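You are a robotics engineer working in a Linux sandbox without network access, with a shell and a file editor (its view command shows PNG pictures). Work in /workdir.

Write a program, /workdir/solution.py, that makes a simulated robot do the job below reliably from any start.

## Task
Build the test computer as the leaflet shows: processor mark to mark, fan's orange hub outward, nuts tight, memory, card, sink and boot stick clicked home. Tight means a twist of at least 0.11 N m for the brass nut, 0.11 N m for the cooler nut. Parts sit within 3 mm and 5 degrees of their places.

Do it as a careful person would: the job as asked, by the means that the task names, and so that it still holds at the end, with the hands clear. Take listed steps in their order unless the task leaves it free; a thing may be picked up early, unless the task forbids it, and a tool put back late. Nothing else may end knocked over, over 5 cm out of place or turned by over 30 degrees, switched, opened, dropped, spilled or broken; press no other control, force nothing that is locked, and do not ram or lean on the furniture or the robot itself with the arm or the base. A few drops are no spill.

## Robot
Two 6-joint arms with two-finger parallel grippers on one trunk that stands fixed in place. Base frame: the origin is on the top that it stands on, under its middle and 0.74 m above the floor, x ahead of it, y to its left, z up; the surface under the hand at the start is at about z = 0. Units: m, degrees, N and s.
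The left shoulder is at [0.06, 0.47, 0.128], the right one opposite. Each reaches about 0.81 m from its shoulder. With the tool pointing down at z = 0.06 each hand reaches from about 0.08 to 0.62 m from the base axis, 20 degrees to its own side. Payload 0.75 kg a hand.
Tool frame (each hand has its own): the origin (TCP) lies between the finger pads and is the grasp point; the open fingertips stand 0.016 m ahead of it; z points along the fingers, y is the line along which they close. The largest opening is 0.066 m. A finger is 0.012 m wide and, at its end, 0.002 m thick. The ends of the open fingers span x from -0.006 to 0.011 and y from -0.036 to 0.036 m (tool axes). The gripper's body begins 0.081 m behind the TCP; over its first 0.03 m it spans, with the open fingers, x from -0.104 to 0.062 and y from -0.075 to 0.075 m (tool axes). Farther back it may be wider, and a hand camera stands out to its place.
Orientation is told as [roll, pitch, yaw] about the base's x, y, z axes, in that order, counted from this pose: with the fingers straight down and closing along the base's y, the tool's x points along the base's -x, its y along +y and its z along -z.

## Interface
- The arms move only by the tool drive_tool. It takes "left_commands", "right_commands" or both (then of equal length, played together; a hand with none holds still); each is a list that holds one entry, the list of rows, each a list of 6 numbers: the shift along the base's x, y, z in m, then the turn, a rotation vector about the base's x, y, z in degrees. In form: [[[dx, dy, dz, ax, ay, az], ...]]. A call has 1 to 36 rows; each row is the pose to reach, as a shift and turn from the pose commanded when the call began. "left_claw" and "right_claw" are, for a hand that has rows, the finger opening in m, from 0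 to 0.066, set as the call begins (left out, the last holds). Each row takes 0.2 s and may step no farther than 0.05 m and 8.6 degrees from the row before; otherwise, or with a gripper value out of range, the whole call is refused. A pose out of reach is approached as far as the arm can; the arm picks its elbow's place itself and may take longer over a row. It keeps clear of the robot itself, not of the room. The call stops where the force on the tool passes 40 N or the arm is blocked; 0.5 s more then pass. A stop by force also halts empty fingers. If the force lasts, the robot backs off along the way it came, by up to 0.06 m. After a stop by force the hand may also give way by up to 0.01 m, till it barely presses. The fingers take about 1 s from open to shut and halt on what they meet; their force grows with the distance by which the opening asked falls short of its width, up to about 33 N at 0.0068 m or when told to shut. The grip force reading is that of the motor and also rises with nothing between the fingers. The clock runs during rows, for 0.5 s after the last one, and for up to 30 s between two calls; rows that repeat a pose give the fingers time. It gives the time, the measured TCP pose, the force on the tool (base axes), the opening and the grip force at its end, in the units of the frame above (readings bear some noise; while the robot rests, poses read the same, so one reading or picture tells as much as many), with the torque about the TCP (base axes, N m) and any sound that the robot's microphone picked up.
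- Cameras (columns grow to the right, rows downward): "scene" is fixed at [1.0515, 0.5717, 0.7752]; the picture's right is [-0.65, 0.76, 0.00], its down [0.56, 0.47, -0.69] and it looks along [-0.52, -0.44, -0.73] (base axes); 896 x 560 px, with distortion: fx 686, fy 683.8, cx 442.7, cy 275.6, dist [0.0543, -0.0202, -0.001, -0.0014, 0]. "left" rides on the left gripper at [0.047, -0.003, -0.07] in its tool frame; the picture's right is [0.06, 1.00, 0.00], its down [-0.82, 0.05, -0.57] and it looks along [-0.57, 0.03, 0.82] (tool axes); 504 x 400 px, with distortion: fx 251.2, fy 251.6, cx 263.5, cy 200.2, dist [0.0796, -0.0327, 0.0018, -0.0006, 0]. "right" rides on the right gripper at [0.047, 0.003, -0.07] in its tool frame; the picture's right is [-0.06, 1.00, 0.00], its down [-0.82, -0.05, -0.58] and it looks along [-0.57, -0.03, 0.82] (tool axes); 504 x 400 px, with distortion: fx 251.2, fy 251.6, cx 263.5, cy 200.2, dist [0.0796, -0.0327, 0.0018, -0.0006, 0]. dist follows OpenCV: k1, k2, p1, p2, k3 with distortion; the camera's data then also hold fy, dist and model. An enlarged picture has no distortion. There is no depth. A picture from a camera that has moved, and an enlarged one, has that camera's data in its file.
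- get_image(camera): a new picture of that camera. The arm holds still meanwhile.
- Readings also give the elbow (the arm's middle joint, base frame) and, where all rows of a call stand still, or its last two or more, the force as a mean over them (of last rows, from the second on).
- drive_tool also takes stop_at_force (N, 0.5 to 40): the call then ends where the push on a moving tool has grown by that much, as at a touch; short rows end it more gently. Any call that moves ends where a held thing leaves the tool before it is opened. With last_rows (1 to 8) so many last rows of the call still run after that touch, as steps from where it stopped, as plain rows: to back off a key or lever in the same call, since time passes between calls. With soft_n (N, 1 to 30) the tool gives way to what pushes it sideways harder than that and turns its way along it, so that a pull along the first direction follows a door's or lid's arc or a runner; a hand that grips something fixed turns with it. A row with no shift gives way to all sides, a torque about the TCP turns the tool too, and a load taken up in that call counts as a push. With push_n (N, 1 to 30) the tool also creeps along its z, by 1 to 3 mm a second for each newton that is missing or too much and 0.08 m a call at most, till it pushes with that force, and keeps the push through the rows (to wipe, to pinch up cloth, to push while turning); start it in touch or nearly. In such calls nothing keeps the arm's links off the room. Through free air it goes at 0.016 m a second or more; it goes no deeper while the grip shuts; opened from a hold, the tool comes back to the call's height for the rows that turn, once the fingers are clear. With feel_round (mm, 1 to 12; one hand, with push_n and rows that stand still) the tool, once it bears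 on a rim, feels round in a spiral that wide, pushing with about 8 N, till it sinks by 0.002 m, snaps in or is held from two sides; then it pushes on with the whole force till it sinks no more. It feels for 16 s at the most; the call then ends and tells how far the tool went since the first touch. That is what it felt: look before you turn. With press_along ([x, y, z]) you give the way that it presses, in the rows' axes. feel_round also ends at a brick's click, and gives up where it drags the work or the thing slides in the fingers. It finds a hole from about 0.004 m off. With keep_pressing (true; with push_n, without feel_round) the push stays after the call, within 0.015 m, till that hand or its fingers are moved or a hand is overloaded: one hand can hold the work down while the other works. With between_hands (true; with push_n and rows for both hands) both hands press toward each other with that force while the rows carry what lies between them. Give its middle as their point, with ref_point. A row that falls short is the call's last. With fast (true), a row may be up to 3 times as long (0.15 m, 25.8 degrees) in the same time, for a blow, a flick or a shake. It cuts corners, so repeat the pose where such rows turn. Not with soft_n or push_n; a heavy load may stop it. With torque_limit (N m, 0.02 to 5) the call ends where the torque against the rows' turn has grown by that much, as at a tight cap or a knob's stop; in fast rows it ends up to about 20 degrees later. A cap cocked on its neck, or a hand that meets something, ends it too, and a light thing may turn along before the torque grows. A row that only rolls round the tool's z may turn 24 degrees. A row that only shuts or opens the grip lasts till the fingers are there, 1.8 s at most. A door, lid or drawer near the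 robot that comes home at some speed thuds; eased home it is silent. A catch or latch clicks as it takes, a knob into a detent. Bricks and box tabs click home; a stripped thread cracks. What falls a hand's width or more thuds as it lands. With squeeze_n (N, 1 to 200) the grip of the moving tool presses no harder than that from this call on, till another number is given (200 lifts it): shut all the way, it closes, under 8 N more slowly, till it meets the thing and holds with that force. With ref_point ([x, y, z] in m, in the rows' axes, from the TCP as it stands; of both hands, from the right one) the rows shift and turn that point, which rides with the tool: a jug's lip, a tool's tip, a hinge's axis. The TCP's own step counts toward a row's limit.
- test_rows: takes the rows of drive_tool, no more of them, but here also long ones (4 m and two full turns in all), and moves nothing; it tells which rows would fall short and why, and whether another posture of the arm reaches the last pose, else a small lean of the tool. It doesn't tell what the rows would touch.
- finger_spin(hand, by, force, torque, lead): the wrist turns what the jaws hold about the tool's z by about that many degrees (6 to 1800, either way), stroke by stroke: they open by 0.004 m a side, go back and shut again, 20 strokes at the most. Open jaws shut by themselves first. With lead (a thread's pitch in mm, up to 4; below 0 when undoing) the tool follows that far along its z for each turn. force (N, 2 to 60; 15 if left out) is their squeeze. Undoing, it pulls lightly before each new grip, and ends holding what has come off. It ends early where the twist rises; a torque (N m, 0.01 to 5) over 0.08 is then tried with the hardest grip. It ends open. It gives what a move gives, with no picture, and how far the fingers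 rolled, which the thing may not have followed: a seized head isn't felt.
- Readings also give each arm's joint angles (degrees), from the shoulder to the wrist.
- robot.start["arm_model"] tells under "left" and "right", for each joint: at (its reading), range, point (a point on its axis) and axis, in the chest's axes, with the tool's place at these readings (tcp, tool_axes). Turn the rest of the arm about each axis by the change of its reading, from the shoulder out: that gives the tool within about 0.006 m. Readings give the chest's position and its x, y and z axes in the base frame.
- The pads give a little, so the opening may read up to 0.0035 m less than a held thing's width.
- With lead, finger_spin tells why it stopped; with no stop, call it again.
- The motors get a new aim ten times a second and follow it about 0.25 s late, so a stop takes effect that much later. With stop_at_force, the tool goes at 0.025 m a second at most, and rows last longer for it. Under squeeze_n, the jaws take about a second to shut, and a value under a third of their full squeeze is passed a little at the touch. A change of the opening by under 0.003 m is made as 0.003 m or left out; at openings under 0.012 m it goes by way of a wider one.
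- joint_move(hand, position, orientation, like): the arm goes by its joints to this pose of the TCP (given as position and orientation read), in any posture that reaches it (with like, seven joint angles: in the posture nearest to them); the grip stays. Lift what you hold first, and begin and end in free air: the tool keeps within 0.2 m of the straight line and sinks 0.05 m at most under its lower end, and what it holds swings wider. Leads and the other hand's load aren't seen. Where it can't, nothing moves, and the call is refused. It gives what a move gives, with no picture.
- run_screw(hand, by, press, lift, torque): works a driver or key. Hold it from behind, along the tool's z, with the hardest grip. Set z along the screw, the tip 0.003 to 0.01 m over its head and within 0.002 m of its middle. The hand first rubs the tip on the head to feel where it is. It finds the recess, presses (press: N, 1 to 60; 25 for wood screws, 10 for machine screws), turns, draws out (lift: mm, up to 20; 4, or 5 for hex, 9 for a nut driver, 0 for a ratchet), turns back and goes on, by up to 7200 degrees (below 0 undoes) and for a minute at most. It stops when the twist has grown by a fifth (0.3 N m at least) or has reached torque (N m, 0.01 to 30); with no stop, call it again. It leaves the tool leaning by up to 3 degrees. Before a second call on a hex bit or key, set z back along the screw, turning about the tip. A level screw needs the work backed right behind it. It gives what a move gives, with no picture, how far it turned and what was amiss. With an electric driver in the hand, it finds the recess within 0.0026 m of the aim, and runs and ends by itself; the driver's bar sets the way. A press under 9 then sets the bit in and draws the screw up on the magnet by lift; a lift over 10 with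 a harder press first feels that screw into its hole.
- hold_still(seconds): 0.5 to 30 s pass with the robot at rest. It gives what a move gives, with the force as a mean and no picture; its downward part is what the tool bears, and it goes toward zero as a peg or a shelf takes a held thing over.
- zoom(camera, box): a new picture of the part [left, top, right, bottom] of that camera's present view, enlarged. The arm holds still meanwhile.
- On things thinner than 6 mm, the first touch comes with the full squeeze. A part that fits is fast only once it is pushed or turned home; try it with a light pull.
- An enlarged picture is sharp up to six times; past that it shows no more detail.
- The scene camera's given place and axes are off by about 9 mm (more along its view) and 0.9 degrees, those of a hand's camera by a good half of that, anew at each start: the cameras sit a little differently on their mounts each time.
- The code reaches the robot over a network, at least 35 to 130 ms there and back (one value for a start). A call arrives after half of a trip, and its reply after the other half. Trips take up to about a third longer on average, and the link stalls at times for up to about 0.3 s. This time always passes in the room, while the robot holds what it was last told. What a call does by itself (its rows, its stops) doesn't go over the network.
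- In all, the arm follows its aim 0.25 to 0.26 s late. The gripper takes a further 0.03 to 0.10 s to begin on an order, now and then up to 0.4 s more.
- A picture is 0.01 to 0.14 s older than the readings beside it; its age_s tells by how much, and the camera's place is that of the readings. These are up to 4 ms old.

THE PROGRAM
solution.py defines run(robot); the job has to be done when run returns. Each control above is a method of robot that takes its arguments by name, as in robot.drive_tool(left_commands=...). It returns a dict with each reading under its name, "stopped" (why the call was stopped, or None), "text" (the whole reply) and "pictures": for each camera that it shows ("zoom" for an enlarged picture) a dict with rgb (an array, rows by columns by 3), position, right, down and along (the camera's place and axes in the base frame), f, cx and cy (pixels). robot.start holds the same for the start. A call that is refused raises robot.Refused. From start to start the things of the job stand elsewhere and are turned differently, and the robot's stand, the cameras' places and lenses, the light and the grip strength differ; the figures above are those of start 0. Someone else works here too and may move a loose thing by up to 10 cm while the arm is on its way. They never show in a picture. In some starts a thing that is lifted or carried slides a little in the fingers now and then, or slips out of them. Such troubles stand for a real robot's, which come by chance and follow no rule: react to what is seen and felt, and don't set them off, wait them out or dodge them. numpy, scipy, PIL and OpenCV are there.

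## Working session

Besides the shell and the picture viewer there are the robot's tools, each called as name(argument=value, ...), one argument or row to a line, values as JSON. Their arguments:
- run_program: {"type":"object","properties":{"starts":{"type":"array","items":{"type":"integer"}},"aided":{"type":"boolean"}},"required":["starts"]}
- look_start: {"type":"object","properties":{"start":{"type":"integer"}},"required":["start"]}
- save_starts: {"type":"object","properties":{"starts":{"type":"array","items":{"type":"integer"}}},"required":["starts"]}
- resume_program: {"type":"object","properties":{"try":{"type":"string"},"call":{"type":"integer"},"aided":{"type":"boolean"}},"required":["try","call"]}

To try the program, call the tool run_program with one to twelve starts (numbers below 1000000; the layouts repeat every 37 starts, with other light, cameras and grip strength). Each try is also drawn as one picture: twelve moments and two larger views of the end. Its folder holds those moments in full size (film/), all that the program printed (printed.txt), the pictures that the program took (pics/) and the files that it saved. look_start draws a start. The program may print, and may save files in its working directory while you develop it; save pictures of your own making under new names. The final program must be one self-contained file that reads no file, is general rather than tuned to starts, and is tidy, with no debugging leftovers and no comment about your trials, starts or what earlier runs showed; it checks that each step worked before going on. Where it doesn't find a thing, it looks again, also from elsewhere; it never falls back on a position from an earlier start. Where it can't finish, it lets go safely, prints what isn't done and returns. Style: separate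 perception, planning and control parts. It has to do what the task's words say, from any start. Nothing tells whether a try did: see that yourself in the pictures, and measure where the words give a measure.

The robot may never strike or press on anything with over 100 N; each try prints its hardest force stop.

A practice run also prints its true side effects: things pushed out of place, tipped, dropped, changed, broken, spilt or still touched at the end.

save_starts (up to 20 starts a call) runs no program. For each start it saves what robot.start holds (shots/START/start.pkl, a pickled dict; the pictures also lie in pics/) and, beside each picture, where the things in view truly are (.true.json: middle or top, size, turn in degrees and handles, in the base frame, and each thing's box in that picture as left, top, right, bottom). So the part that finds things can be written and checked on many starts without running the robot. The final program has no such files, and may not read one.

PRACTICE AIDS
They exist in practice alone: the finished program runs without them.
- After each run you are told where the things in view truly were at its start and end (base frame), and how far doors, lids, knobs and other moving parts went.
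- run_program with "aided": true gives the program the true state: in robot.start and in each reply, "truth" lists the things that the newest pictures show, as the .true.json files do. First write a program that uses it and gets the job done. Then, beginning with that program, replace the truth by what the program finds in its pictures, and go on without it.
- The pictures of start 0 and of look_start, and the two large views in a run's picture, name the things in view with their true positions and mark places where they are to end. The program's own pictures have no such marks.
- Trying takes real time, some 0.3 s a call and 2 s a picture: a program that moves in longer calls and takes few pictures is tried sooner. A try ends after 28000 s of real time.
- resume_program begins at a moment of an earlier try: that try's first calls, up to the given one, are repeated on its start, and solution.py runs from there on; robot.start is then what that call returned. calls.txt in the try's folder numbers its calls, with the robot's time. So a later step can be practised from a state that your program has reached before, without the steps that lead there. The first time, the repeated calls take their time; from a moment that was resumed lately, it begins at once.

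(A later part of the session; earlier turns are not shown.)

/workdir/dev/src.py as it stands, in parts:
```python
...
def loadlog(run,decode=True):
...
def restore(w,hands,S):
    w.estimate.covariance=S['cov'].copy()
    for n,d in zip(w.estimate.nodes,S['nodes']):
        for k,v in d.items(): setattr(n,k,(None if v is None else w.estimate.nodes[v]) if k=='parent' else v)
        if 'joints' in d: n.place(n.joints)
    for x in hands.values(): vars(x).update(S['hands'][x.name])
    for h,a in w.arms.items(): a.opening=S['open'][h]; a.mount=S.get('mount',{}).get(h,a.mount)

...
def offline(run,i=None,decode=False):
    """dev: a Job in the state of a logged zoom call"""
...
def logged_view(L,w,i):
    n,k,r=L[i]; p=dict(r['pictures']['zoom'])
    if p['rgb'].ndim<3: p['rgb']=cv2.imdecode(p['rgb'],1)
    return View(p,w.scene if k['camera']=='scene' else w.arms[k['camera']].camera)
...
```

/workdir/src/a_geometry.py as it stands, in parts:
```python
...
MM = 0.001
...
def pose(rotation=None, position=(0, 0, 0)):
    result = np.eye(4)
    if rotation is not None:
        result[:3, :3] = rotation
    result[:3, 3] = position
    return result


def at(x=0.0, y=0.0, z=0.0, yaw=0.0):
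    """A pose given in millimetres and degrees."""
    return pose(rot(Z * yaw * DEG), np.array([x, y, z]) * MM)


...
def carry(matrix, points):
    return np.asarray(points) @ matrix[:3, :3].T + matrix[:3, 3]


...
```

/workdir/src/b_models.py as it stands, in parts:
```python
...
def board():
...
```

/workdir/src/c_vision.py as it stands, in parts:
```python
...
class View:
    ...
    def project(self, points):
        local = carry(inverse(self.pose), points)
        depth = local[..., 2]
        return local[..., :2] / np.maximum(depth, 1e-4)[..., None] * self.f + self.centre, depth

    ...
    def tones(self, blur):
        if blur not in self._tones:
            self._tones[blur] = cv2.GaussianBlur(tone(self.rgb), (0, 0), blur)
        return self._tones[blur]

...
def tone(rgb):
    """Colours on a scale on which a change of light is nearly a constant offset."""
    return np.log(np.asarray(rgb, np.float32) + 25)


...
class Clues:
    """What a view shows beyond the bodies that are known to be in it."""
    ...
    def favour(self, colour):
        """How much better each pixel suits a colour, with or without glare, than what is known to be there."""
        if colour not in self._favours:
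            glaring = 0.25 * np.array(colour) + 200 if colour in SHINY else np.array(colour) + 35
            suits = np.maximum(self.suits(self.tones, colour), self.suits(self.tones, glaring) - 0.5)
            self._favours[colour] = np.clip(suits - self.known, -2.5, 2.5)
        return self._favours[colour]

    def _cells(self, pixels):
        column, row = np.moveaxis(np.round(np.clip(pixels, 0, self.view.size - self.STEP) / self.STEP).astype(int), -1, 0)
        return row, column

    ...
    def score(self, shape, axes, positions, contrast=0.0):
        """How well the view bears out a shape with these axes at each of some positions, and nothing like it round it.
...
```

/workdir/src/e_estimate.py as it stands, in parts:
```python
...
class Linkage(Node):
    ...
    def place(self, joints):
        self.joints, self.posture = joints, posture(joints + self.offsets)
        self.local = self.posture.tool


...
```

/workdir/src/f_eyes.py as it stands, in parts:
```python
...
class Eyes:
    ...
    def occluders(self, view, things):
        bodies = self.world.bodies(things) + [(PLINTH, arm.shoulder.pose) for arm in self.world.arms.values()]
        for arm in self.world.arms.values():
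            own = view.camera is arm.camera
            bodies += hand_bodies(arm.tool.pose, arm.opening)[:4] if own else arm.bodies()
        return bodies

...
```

View /workdir/pics/t.png

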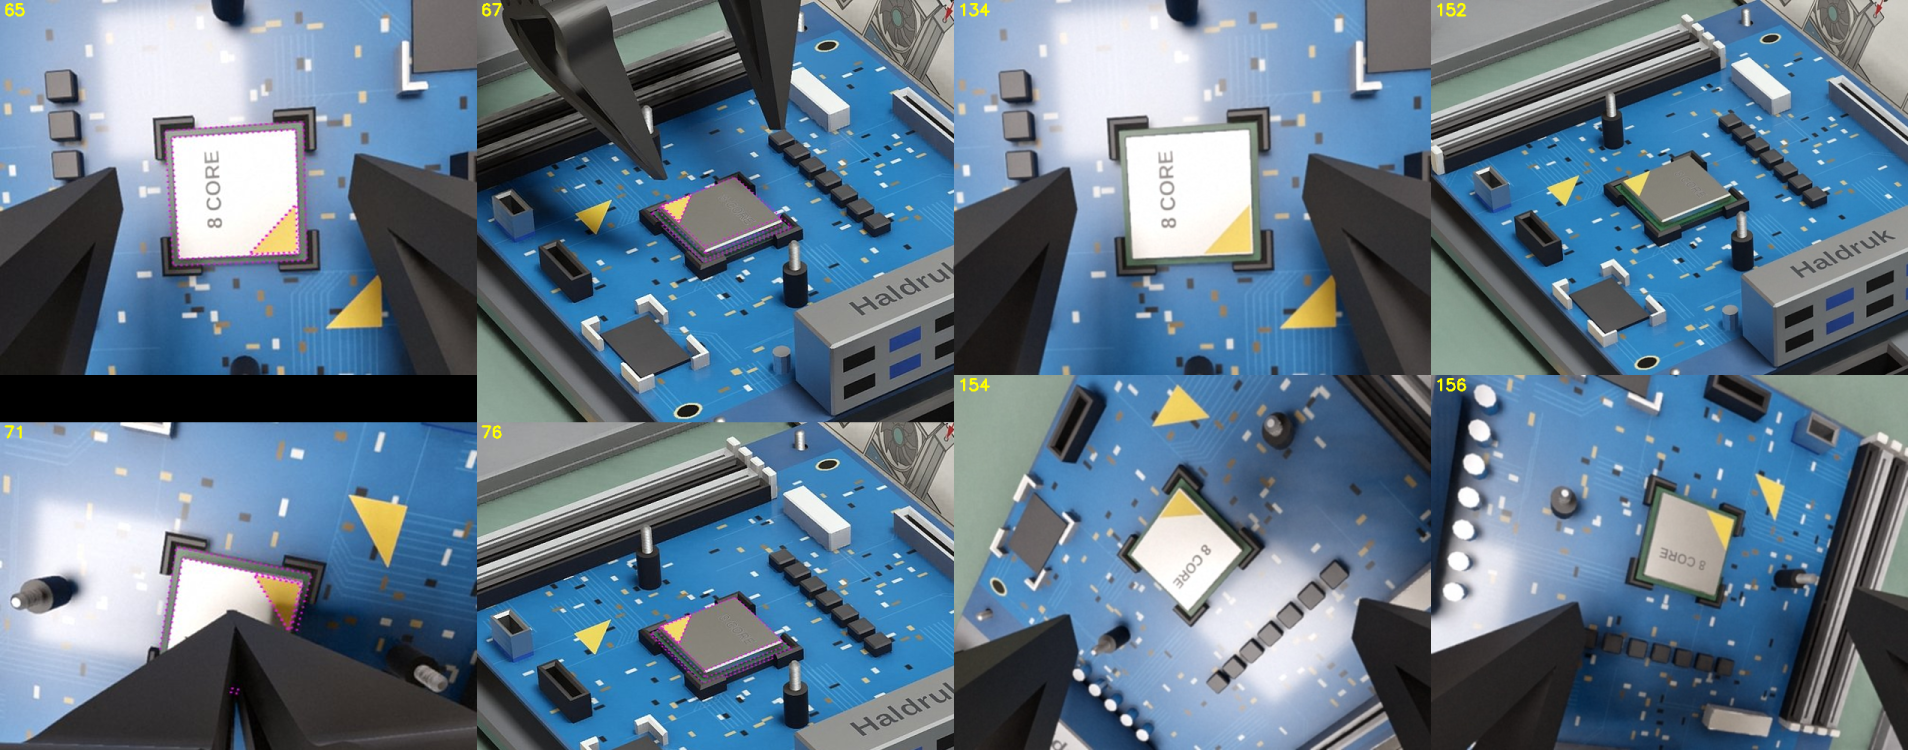

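```bash
cd /workdir; cat > /tmp/a.py <<'E'
from src import *
L,J,w=offline('019_start264',157)
p=w.processor
for i in (152,154,156):
    restore(w,J.skills.hands,L[i][2]['snap']); v=logged_view(L,w,i); v.pose=v.camera.pose
    p.known=False; place=w.board.pose@at(20,0,2.75)
    c=Clues(v,J.eyes.occluders(v,[p])); 
    px=v.project(carry(place,np.array([[0,5,4.65]])*MM))[0]; cell=c._cells(px)
    print(i,c.score(p.shape,place[:3,:3],place[None,:3,3]),c.tones[cell],c.known[cell],c.favour(PALE)[cell],c.balance,tone(0.88*np.array(PALE)))
    pts,nor,own=p.shape.patches; print(np.bincount(own))
E
./py /tmp/a.py; sed -n '/^def likeness/,/^class /p' src/c_vision.py; grep -n -A16 "def patches" src/a_geometry.py | cut -d- -f2-; awk '/===== 12/{f=1} f' runs/019_start266/log.txt | grep -E "lower|push|sight|enter" | tr -s ' ' | cut -c1-120 | head -40
```

```text
152 [-0.5] [[5.07 5.06 4.99]] [9.08] [-2.5] [-0.07 -0.07 -0.06] [5.32 5.32 5.32]
[75 71  4]
154 [-2.12] [[5.63 5.62 5.61]] [8.41] [-2.5] [ 0.25  0.03 -0.02] [5.32 5.32 5.32]
[75 71  4]
156 [-0.59] [[5.38 5.34 5.3 ]] [8.16] [-1.15] [ 0.01 -0.06 -0.08] [5.32 5.32 5.32]
[75 71  4]
def likeness(tones, expected, light, hue):
    """The log-likelihood of tones where others are expected, with some scatter in lightness and in hue. Shadows darken."""
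    miss = tones - expected
    level = miss.mean(axis=-1)
    tint = ((miss - level[..., None]) ** 2).sum(axis=-1)
    level = level / (light + 0.07 * (level < 0))
    return -8 * np.log1p(level ** 2 / 15) - 3 * np.log1p(tint / hue ** 2 / 4) - np.log(light * hue ** 2)


class Clues:
187:    def patches(self):
        """Points spread evenly over the open surface, with their normals and the solids that they belong to."""
        hulls = [ConvexHull(solid.corners * MM) for solid in self.solids]
        triangles = np.concatenate([hull.points[hull.simplices] for hull in hulls])
        normals = np.concatenate([hull.equations[:, :3] for hull in hulls])
        owners = ranges(np.array([len(hull.simplices) for hull in hulls]))[0]
        areas = np.linalg.norm(np.cross(*(triangles[:, 1:] - triangles[:, :1]).transpose(1, 0, 2)), axis=1)
        random = np.random.default_rng(0)
        chosen = random.choice(len(areas), 3000, p=areas / areas.sum())
        points = np.einsum("ij,ijk->ik", random.dirichlet(np.ones(3), len(chosen)), triangles[chosen])
        outside = (points + 0.02 * MM * normals[chosen]) @ self.planes[:, :3].T + self.planes[:, 3]
        bare = np.flatnonzero(np.maximum.reduceat(outside, self.first_plane, axis=1).min(axis=1) > 0)[:150]
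        return points[bare], normals[chosen[bare]], owners[chosen[bare]]


def gap(points, bodies, reach):
    """About the least distance from points to bodies, a list of (shape, pose): at most reach, negative inside."""
[305 393] sight [1 1 1 1] [-0.1 -1.2 19.3 -0.6 2.2 -0. ]
[308 395] sight [1 1 1 1] [-0.2 0.3 8.3 -0.4 0.5 0.4]
[310 398] enter 0 0.54
[311 398] lower -0.5 2 [0. 0.] 0.0 [-0.5 -0. -1.6 -0.5 0.5 0.2] [-4.3 -2.4 4.5]
[312 399] lower 1.5 0 [-1.2 -0.01] 1 [-0.6 -0.6 0.7 -0.5 0.4 -0.2] [ 8.71 6.99 -0.5 ]
[314 399] sight [1 1 1 1] [-0.5 -0.7 4.1 -0.6 -2.4 -0.2]
[315 402] lower 1.2 0 [-1.2 -0.01] 1 [-0.2 -0.6 2.3 -0.5 -0.4 -0.2] [ 0.1 -1.2 -0.1]
[316 403] lower 1.2 0 [-1.2 -0.01] 1 [-0.2 -0.5 2. -0.3 -0.2 -0.2] [ 0.4 -0.6 -0.4]
[317 403] lower 1.2 0 [-1.2 -0.01] 1 [-0.2 -0.6 1.6 -0.2 0.1 -0.3] [1.1 0.4 0.3]
[318 404] lower 0.7 1 [-1.2 -0.01] 1 [ 0. -0.5 2.6 0.3 -0.9 -0.1] [-0.2 -0.4 0.5]
[319 405] lower 0.2 4 [-1. -0.01] 1.5 [ 0. -0.5 1. 0.3 -1.3 -0.1] [-1.3 -3.4 2.6]
[320 406] push 8 [ 0.1 0. 0. -0. 0.1 0. ] [-3.2 -4.31 9.2 ]
[321 407] push 12 [ 0.1 0.2 0.1 -0.3 0.2 -0.1] [ 0.2 -1.12 14.6 ]
[322 407] push 16 [ 0.2 0.3 0. -0.5 0.3 -0.1] [-2.9 -3.21 14.2 ]
[323 408] push 20 [ 0.2 0.2 0.1 -0.5 0.3 -0.1] [-2.9 -3.22 18.4 ]
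[324 409] push 24 [ 0.3 0.2 0.1 -0.6 0.5 -0.2] [-3.39 -2.72 20.3 ]
[325 410] push 28 [ 0.3 0.3 0.2 -0.8 0.8 -0.3] [-1.99 -3.43 22.2 ]
[326 411] push 32 [ 0.3 0.3 0.1 -0.8 0.9 -0.3] [ 3.01 2.47 20.8 ]
[327 411] push 36 [ 0.4 0.1 0.1 -0.7 1.1 -0.5] [ 2.81 1.56 27.2 ]
[328 412] push 40 [ 0.4 -0.2 0.1 -0.4 1.4 -0.7] [ 1.21 -2.03 26.8 ]
[329 413] push 44 [ 0.5 -0.7 0.1 -0. 1.9 -0.9] [ 0.81 -3.24 29.2 ]
[330 414] push 48 [ 0.6 -0.9 0. -0.1 2. -0.9] [ 5.41 0.75 32.3 ]
[333 415] sight [1 1 1 1] [-0.1 -0.3 0.3 0.9 -1.2 0.1]
[345 436] push 8 [ 0.2 0.2 -0.1 0.1 -0. -0. ] [-3.3 -1.61 9.6 ]
[346 437] push 12 [ 0.4 0.4 -0.3 0.1 -0. -0. ] [-5.7 -4.21 11.6 ]
[347 437] push 16 [-0.1 0.1 -0.3 -0. 0.1 0. ] [ 5.11 2.98 13.9 ]
[348 438] push 20 [ 0.4 0.1 -0.4 0.1 -0. -0. ] [-3. -3.22 18.7 ]
[349 439] push 24 [ 0.3 -0.1 -0.3 -0. 0. -0. ] [-2.79 -2.32 21.8 ]
[350 440] push 28 [ 0.5 -0.8 -0.5 -0.1 0. -0. ] [-5.1 -5.22 22.3 ]
[351 441] push 32 [ 0.4 -1.8 -0.7 -0.2 0.3 -0. ] [-5.39 -4.23 26.9 ]
[352 442] push 36 [-0. -0.5 -1.2 -0.3 0.1 0.3] [-5.29 -5.13 29.6 ]
```

```bash
cd /workdir; for s in 262 267; do echo == $s; awk '/===== 11/{f=1} /STUCK/{if(f){print;exit}} f' runs/019_start$s/log.txt | grep -E "lower|push (8|48)|sight|enter|STUCK" | tr -s ' ' | cut -c1-120 | head -40; done; echo; awk '/===== 3/{f=1} f' runs/019_start259/log.txt | grep -E "ROUTE|lower|sight|enter|STUCK|REVIEW" | tr -s ' ' | cut -c1-120 | head -40
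```

```text
== 262
[110 177] sight [1 1 1 1] [-1.3 -0.5 19.7 -0.4 -0.7 0. ]
[115 180] sight [1 1 1 1] [-0.1 -0.4 10. -0.1 -0.4 0.4]
[118 183] enter 0 0.34
[119 184] lower -0.5 2 [0. 0.] 0.0 [-0.4 0.3 0.9 -0.2 0.4 -0.1] [-3.71 -4.19 6.7 ]
[120 185] lower -0.17 3 [1.3 0.01] 1.0 [ 0.7 0.3 -1.8 -0.3 0.3 0.1] [-4.81 -2.88 3.1 ]
[121 185] lower 1.5 0 [-1.2 -0.01] 1 [-1.7 0.5 1.7 0. 0.4 0.1] [5.42 4.88 0.4 ]
[123 185] sight [1 1 1 1] [-0.7 1. 6.2 0.5 -2.9 0.3]
[124 187] lower 1.2 0 [-1.2 -0.01] 1 [-1. 0.1 3.7 0.5 -0.8 -0.3] [-1.8 -2.09 4.3 ]
[125 188] lower 1.2 0 [-1.2 -0.01] 1 [-1.1 0.1 3.6 0.5 -0.7 -0.3] [-2.71 -3.99 3.1 ]
[126 189] lower 1.2 0 [-1.2 -0.01] 1 [-1.1 0.2 3.6 0.6 -0.7 -0.3] [-2.61 -2.89 4.8 ]
[127 190] lower 0.7 1 [-1.2 -0.01] 1 [-0.8 0.7 3.7 0.3 -0.3 -0.1] [-6.02 -5.48 3.1 ]
[128 190] lower 0.2 4 [-1. -0.01] 1.5 [-0.8 0.8 4.3 0.1 -0.8 0. ] [-4.41 -3.39 9.4 ]
[129 191] lower 0.2 6 [-1. -0.01] 1.5 [-1. 0.9 3.8 0.1 -0.7 -0. ] [-4.61 -5.79 10.7 ]
[130 192] push 8 [ 0.1 0. -0. -0.1 0. -0. ] [-2.71 -2.99 9.3 ]
[140 200] push 48 [ 0.2 -0.5 -0.4 0.1 1.9 -0.5] [ 3.51 -0.92 30.4 ]
[143 200] sight [1 1 1 1] [-0.6 0.6 5.1 0.7 -1.2 -0.1]
[143 200] STUCK [-0.6 0.6 5.1 0.7 -1.2 -0.1]
== 267
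[128 182] sight [1 1 1 1] [ 0.3 -0.1 15.9 0.2 0. 0.2]
[132 185] sight [1 1 1 1] [0.7 1. 9.5 1.3 0.1 0. ]
[135 188] enter 0 1.56
[136 189] lower -0.5 2 [0. 0.] 0.0 [-0.1 1.2 -0.6 -0.3 0.5 0.1] [ 0.6 -0.6 2.2]
[137 190] lower 1.5 0 [-1.2 -0.05] 1 [-1. -0.3 -0.4 -0.4 0.7 -0.2] [7.53 6.87 0.29]
[139 190] sight [1 1 1 1] [ 0.1 0.8 4.4 -0.6 -2.2 0.1]
[140 193] lower 1.2 0 [-1.2 -0.05] 1 [ 0.2 1.2 3.3 -0.3 -0.4 0.3] [8.33 7.77 0.19]
[141 193] lower 1.2 0 [-1.2 -0.05] 1 [ 0.2 0.9 3.2 -0. -0.4 0.1] [4.42 4.98 1.09]
[142 194] lower 0.7 1 [-1.2 -0.05] 1 [-0.1 0.8 3.7 0.4 -1.3 0.2] [-1.01 -2.19 2.2 ]
[143 195] lower 0.2 4 [-1. -0.04] 1.5 [ 0.1 0.7 1.2 0.5 -1.2 0.3] [-1.61 -3.59 1.91]
[144 196] push 8 [-0. 0.2 -0.1 -0.1 -0.1 0.2] [-1.71 -1.67 10.1 ]
[154 204] push 48 [ 0. 0.2 -0.3 -0.4 0.4 -0.1] [-0.92 -3.42 38.01]
[157 205] sight [1 1 1 1] [ 0.2 0.5 0.6 -0.4 -1.2 0.1]
[157 205] STUCK [ 0.2 0.5 0.6 -0.4 -1.2 0.1]

[267 387] ROUTE coin cell [('l', 7, 5), ('l', 2, 84), ('r', 2, 84), ('r', 8, 45)] True
[296 432] sight [1 1 1 1] [ 0. 0.7 24.9 0.1 -0.5 0.2]
[301 434] sight [1 1 1 1] [-0.7 -0.2 10.2 -0.4 -0.2 0. ]
[302 436] enter 0 0.29
[303 437] lower 3.4 2 [0. 0.] 0.0 [-0.2 -0.1 1.7 -0.7 0.2 -0.1] [-1.7 -0.2 2.1]
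[304 438] lower -0.5 4 [0. 0.] 1.5 [-0.2 -0.1 1.6 -0.7 0.2 -0.1] [-2. -1.6 3.2]
[305 439] lower -0.5 6 [0. 0.] 1.5 [ 0.3 0.4 1.6 -0.2 0.1 -0.1] [9.9 4.3 7.3]
[305 439] STUCK [ 0.3 0.4 1.6 -0.2 0.1 -0.1]
[308 440] sight [1 1 1 1] [ 0.9 0.1 15.4 0.4 -0.3 -0.4]
[310 443] enter 0 0.63
[311 443] lower 3.4 2 [0. 0.] 0.0 [ 0.6 0.4 7.6 0.1 -0.2 0.2] [-1.9 -1.5 5.3]
[312 444] lower 6.09 3 [1.3 0.05] 1.0 [ 0.7 0.1 6.5 0. 0.1 -0.1] [0.9 1.2 1.6]
[313 445] lower 4.95 3 [1.3 0.05] 2.5 [ 1.1 -0.1 6.1 -0.1 0. -0.2] [-7.8 -4.49 1.6 ]
[314 446] lower 4.62 3 [-1.3 -0.05] 1.0 [-0.5 -2.5 4. -0.4 0.3 0.4] [-3.3 -2.5 0.2]
[315 447] lower -0.5 4 [0. 0.] 1.5 [-0.1 -0.5 2.1 -0.2 0.1 0.3] [-9.91 -7.89 7.2 ]
[316 448] lower -0.5 6 [0. 0.] 1.5 [-0. -0.3 2.2 0. -0.2 0.6] [-6.7 -4.09 8.8 ]
[316 448] STUCK [-0. -0.3 2.2 0. -0.2 0.6]
[320 449] sight [1 1 1 1] [ 0.4 -1.1 12.3 -0.3 -0.2 -0.3]
[322 452] enter 0 0.36
[323 452] lower 3.4 2 [0. 0.] 0.0 [-0. -0.5 2.2 -0.2 0.2 -0.1] [-10.71 -6.79 3.5 ]
[324 453] lower -0.5 4 [0. 0.] 1.5 [ 0.5 0. 2.2 0.3 -0.2 0.5] [-11.01 -6.09 6.3 ]
[325 454] lower -0.5 6 [0. 0.] 1.5 [ 0.6 0. 2.1 0.2 -0. 0.6] [-10.7 -5.79 7.4 ]
[330 457] REVIEW coin cell [np.True_, np.True_] True 0.0 -0.74 [ 0.3 -0.2 -0.7 0.1 -0.3 0.6]
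[330 457] ROUTE chipset sink [('l', 11, 37), ('l', 8, 38)] False
```

```bash
cd /workdir; cat dev/times.py; for d in runs/019_* runs/018_start22* runs/016_start15*; do echo $d $(stat -c '%y' $d/solution.py | cut -c12-19) $(stat -c '%y' $d/log.txt | cut -c12-19) $(stat -c '%y' $d/film.png | cut -c12-19) $(tail -1 $d/log.txt | cut -c1-40) $(stat -c '%w' $d | cut -c12-19); done; nproc; uptime
```

```text
from src import *
import collections
L=loadlog(sys.argv[1],False); t=0; T=collections.Counter(); N=collections.Counter()
for n,k,r in L[1:]:
    dt=r.get('t',t)-t; t+=dt
    key=n
    if n=='drive_tool':
        h='left' if 'left_commands' in k else 'right'; rows=len(k[h+'_commands'][0]); claw=k.get(h+'_claw')
        key=f'drive {"1" if rows==1 else "<8" if rows<8 else "<20" if rows<20 else "long"} {"shut" if claw==0 else "claw" if claw else ""}'
    T[key]+=dt; N[key]+=1
for k in T: print(k,N[k],round(T[k]),round(T[k]/N[k],2))
runs/019_start259 10:48:53 11:38:49 00:00:00 [333 470] RSS 421 cpu 131.06 10:48:53
runs/019_start262 10:47:49 11:39:44 00:00:00 [388 470] RSS 394 cpu 102.93 10:47:49
runs/019_start264 10:48:51 11:34:41 00:00:00 [226 480] RSS 488 cpu 225.63 10:48:51
runs/019_start265 10:48:55 11:37:40 00:00:00 [372 437] RSS 325 cpu 74.86 10:48:55
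runs/019_start266 10:50:13 11:37:58 00:00:00 [355 448] RSS 405 cpu 77.15 10:50:13
runs/019_start267 10:50:18 11:41:21 00:00:00 [381 454] RSS 399 cpu 82.32 10:50:18
runs/019_start269 10:47:49 11:31:24 00:00:00 [299 375] RSS 410 cpu 61.98 10:47:49
runs/019_start271 10:50:40 11:39:06 00:00:00 [323 479] RSS 400 cpu 105.6 10:50:40
runs/019_start421 10:47:49 10:54:40 00:00:00 10:47:49
runs/019_start458 10:47:52 10:54:33 00:00:00 10:47:52
runs/019_start495 10:49:05 10:56:18 00:00:00 10:49:05
runs/019_start532 10:50:25 10:57:33 00:00:00 10:50:25
runs/018_start226 09:41:35 10:28:38 00:00:00 [285 485] RSS 480 cpu 179.28 09:41:35
runs/018_start227 09:40:16 10:13:25 00:00:00 [220 327] RSS 444 cpu 117.55 09:40:16
runs/018_start228 09:41:44 10:31:43 00:00:00 [370 482] RSS 349 cpu 83.11 09:41:44
runs/018_start229 09:39:33 10:32:05 00:00:00 [414 480] RSS 414 cpu 96.03 09:39:33
runs/016_start150 04:12:36 06:50:41 00:00:00 [1119 1904] RSS 350 cpu 156.34 04:12:36
runs/016_start151 04:12:38 06:28:03 00:00:00 [367 2313] RSS 426 cpu 2020.69 04:12:38
runs/016_start152 04:12:38 07:11:49 00:00:00 [1222 2303] RSS 351 cpu 231.6 04:12:38
runs/016_start153 04:11:37 07:14:47 00:00:00 [1338 2302] RSS 386 cpu 243.16 04:11:37
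runs/016_start154 04:12:05 07:29:06 00:00:00 [1542 2301] RSS 454 cpu 307.05 04:12:05
runs/016_start155 04:12:06 07:02:31 00:00:00 [1268 2318] RSS 452 cpu 677.85 04:12:06
runs/016_start158 04:11:36 06:56:45 00:00:00 [1229 2098] RSS 362 cpu 188.09 04:11:36
2
 11:47:34 up  9:22,  0 users,  load average: 0.13, 0.11, 0.20
```

```bash
cd /workdir; cat > /tmp/a.py <<'E'
from src import *
import collections
L=loadlog('019_start265',False)
print(collections.Counter((n,tuple(r['pictures'])) for n,k,r in L[1:]))
import re
P=sorted(glob.glob('/workdir/runs/019_start265/pics/*.png')); print(len(P),[os.path.basename(p) for p in P[:8]])
ts=[(int(os.path.basename(p)[:3]),os.stat(p).st_mtime) for p in P]
zi=[i for i,(n,k,r) in enumerate(L) if i and r['pictures']]
print(len(zi),len(ts)); 
E
./py /tmp/a.py; head -30 runs/019_start265/calls.txt | cut -c1-150; ls -la --time-style=full-iso runs/019_start265/ov | awk '{print $7,$9}' | cut -c1-12,19-30 | sed -n 20,75p | tr '\n' ' '
```

```text
Counter({('joint_move', ()): 187, ('zoom', ('zoom',)): 100, ('drive_tool', ()): 81, ('hold_still', ()): 1, ('get_image', ('scene',)): 1, ('get_image', ('left',)): 1, ('get_image', ('right',)): 1})
106 ['000_left.png', '000_right.png', '000_scene.png', '002_scene.png', '003_left.png', '004_right.png', '010_zoom.png', '011_zoom.png']
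103 106
1 2.6 s hold_still
2 2.6 s get_image
3 2.8 s get_image
4 2.8 s get_image
5 7.4 s drive_tool
6 8.3 s joint_move
7 12.0 s drive_tool
8 12.8 s joint_move
9 12.8 s zoom
10 13.0 s zoom
11 13.3 s zoom
12 13.8 s zoom
13 14.2 s zoom
14 14.5 s zoom
15 14.8 s zoom
16 15.1 s zoom
17 15.4 s zoom
18 15.7 s zoom
19 19.4 s drive_tool
20 19.4 s zoom
21 23.4 s zoom
22 24.7 s zoom
23 25.8 s zoom
24 26.6 s zoom
25 27.6 s zoom
26 28.8 s zoom
27 32.0 s drive_tool
28 32.0 s zoom
29 37.9 s drive_tool
30 40.4 s drive_tool
10:53:19.077 019.jpg 10:53:31.483 020.jpg 10:53:54.634 022.jpg 10:54:53.563 024.jpg 10:55:18.587 026.jpg 10:55:42.164 027.jpg 10:57:59.619 028.jpg 10:58:10.355 029.jpg 10:58:34.432 030.jpg 10:58:34.747 031.jpg 10:59:17.180 032.jpg 10:59:45.055 033.jpg 10:59:45.223 034.jpg 10:59:51.223 035.jpg 10:59:51.542 036.jpg 11:00:16.272 037.jpg 11:00:16.444 038.jpg 11:00:21.716 039.jpg 11:00:21.885 040.jpg 11:01:07.597 041.jpg 11:01:08.439 042.jpg 11:01:15.838 043.jpg 11:01:16.075 044.jpg 11:01:21.243 045.jpg 11:02:50.083 046.jpg 11:02:50.275 047.jpg 11:03:37.548 048.jpg 11:03:57.705 049.jpg 11:03:57.858 050.jpg 11:05:05.192 051.jpg 11:05:05.404 052.jpg 11:05:52.515 053.jpg 11:06:12.583 054.jpg 11:06:12.747 055.jpg 11:06:18.107 056.jpg 11:06:18.172 057.jpg 11:06:28.298 058.jpg 11:06:28.471 059.jpg 11:06:33.999 060.jpg 11:06:34.074 061.jpg 11:07:57.892 062.jpg 11:07:58.449 063.jpg 11:08:04.846 064.jpg 11:08:04.981 065.jpg 11:08:33.600 066.jpg 11:08:33.793 067.jpg 11:09:14.888 068.jpg 11:09:55.093 069.jpg 11:09:55.154 070.jpg 11:09:58.466 071.jpg 11:11:35.861 072.jpg 11:11:36.019 073.jpg 11:12:17.871 074.jpg 11:13:26.320 075.jpg 11:13:26.482 076.jpg 11:13:32.131 077.jpg 
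```

```bash
cd /workdir; ls; wc -l src/*.py; cat solution.py
```

```text
bak
data
dev
lg
pics
py
runs
shots
solution.py
src
start0
   232 src/a_geometry.py
   222 src/b_models.py
   174 src/b_parts.py
   557 src/c_vision.py
    79 src/d_kinematics.py
   267 src/e_estimate.py
   213 src/f_eyes.py
   722 src/g_planning.py
   251 src/h_control.py
   527 src/i_skills.py
   246 src/j_job.py
  3490 total
import sys; sys.path.insert(0,'/workdir/dev')
from src import *
PLAN={265:[0,5,7,11,12],266:[0,5,7,11,12],259:[0,11,12,3,4],271:[0,5,7,10,11,12],267:[0,11,12,15,13],262:[0,11,12,4,3],264:[0,5,7,11,12],269:[0,11,12,3,15]}
def wedge(robot,n,J):
    J.calibrate(); w,S=J.world,J.skills
    nut=[p for p in w.cooler_nuts if not p.known or p.pose[1,3]>.43][0]
    w.estimate.attach(nut,w.table,at(32.5,443.5,5.2),spread((1,1,1),(3,6,1))); nut.known=nut.moved=True
    arm=w.arms['left']; hand=S.use(arm)
    tools=[pose(axes,np.array([0,0,.0065])-axes@PAD) for axes in hand_axes(np.arange(-40,41,10)) if abs(axes[1,1])>.99]
    st=stance_at(w,tools,15.7*MM,nut.pose,[raised(0),raised(.02)],w.obstacles([nut,w.table]),TAKING)
    log('stance',st.cost,st.tool[:3,1],st.tool[:3,2])
    hand.travel(raised(.03)(st.tool),.028); J.eyes.confirm('left',nut); log('nut',dd(at(),nut.pose))
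    T=shift((nut.middle-np.array([.0325,.4435,0]))*[1,1,0])@st.tool
    hand.settle(raised(.012)(T),MM); hand.nudge(T,wary=True); hand.settle(T,.7*MM,tries=2,wary=True); log('at',hand.miss(T)/MM); log('go shut',hand.shut()/MM)
    T0=hand.tool.copy(); c=carry(T0,PAD)*[1,1,0]+.009*Z; base=np.array(hand.reply['left_torque'])
    def go(axis,deg,lift,centre=c,look=True):
        T=raised(lift*MM)(turn_about(axis*deg*DEG,centre)@T0)
        if not np.isfinite(posture_cost(arm,T)): log('unreach',deg)
        hand.slide(T,free=False,longest=10*MM,shortest=4*MM)
        log('go',deg,lift,hand.miss(T)/np.repeat([MM,DEG],3),hand.force,np.array(hand.reply['left_torque'])-base,arm.opening/MM)
        if look: J.eyes.view('scene',c+.03*box((-1,1),(-1,1),(0,1),None).corners)
    if n==421:
        for a,l in ((-15,1),(-30,2),(-45,4),(-55,7),(0,8)): go(X,a,l)
    if n==458:
        for a,l in ((15,1),(30,2),(45,4),(55,7),(0,8)): go(X,a,l)
    if n==495:
        for k,a in enumerate((20,-20,25,-25,30,-30,30,-30,0)): go(X,a,3+k*.7)
    if n==532:
        go(Y,0,7); robot.hold_still(seconds=20); go(Y,0,7.5)
        for k,a in enumerate((20,-20,20,-20,0)): go(Y,a,8)
        for k,a in enumerate((20,-20,20,-20,0)): go(Z,a,8)
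    go(Y,0,16); J.eyes.view('left')
def run(robot):
    robot,n,J=begin(robot); robot.cap=470
    say=sys.stdout; sys.stdout=OUT[0]
    if n not in PLAN:
        try: wedge(robot,n,J)
        except Exception: log(__import__('traceback').format_exc())
        sys.stdout=say; return
    steps=PLAN[n]
    try: drive_steps(robot,n,J,steps)
    finally: sys.stdout=say
    print('not done',[i for i in steps if J.steps[i] not in J.done])
```

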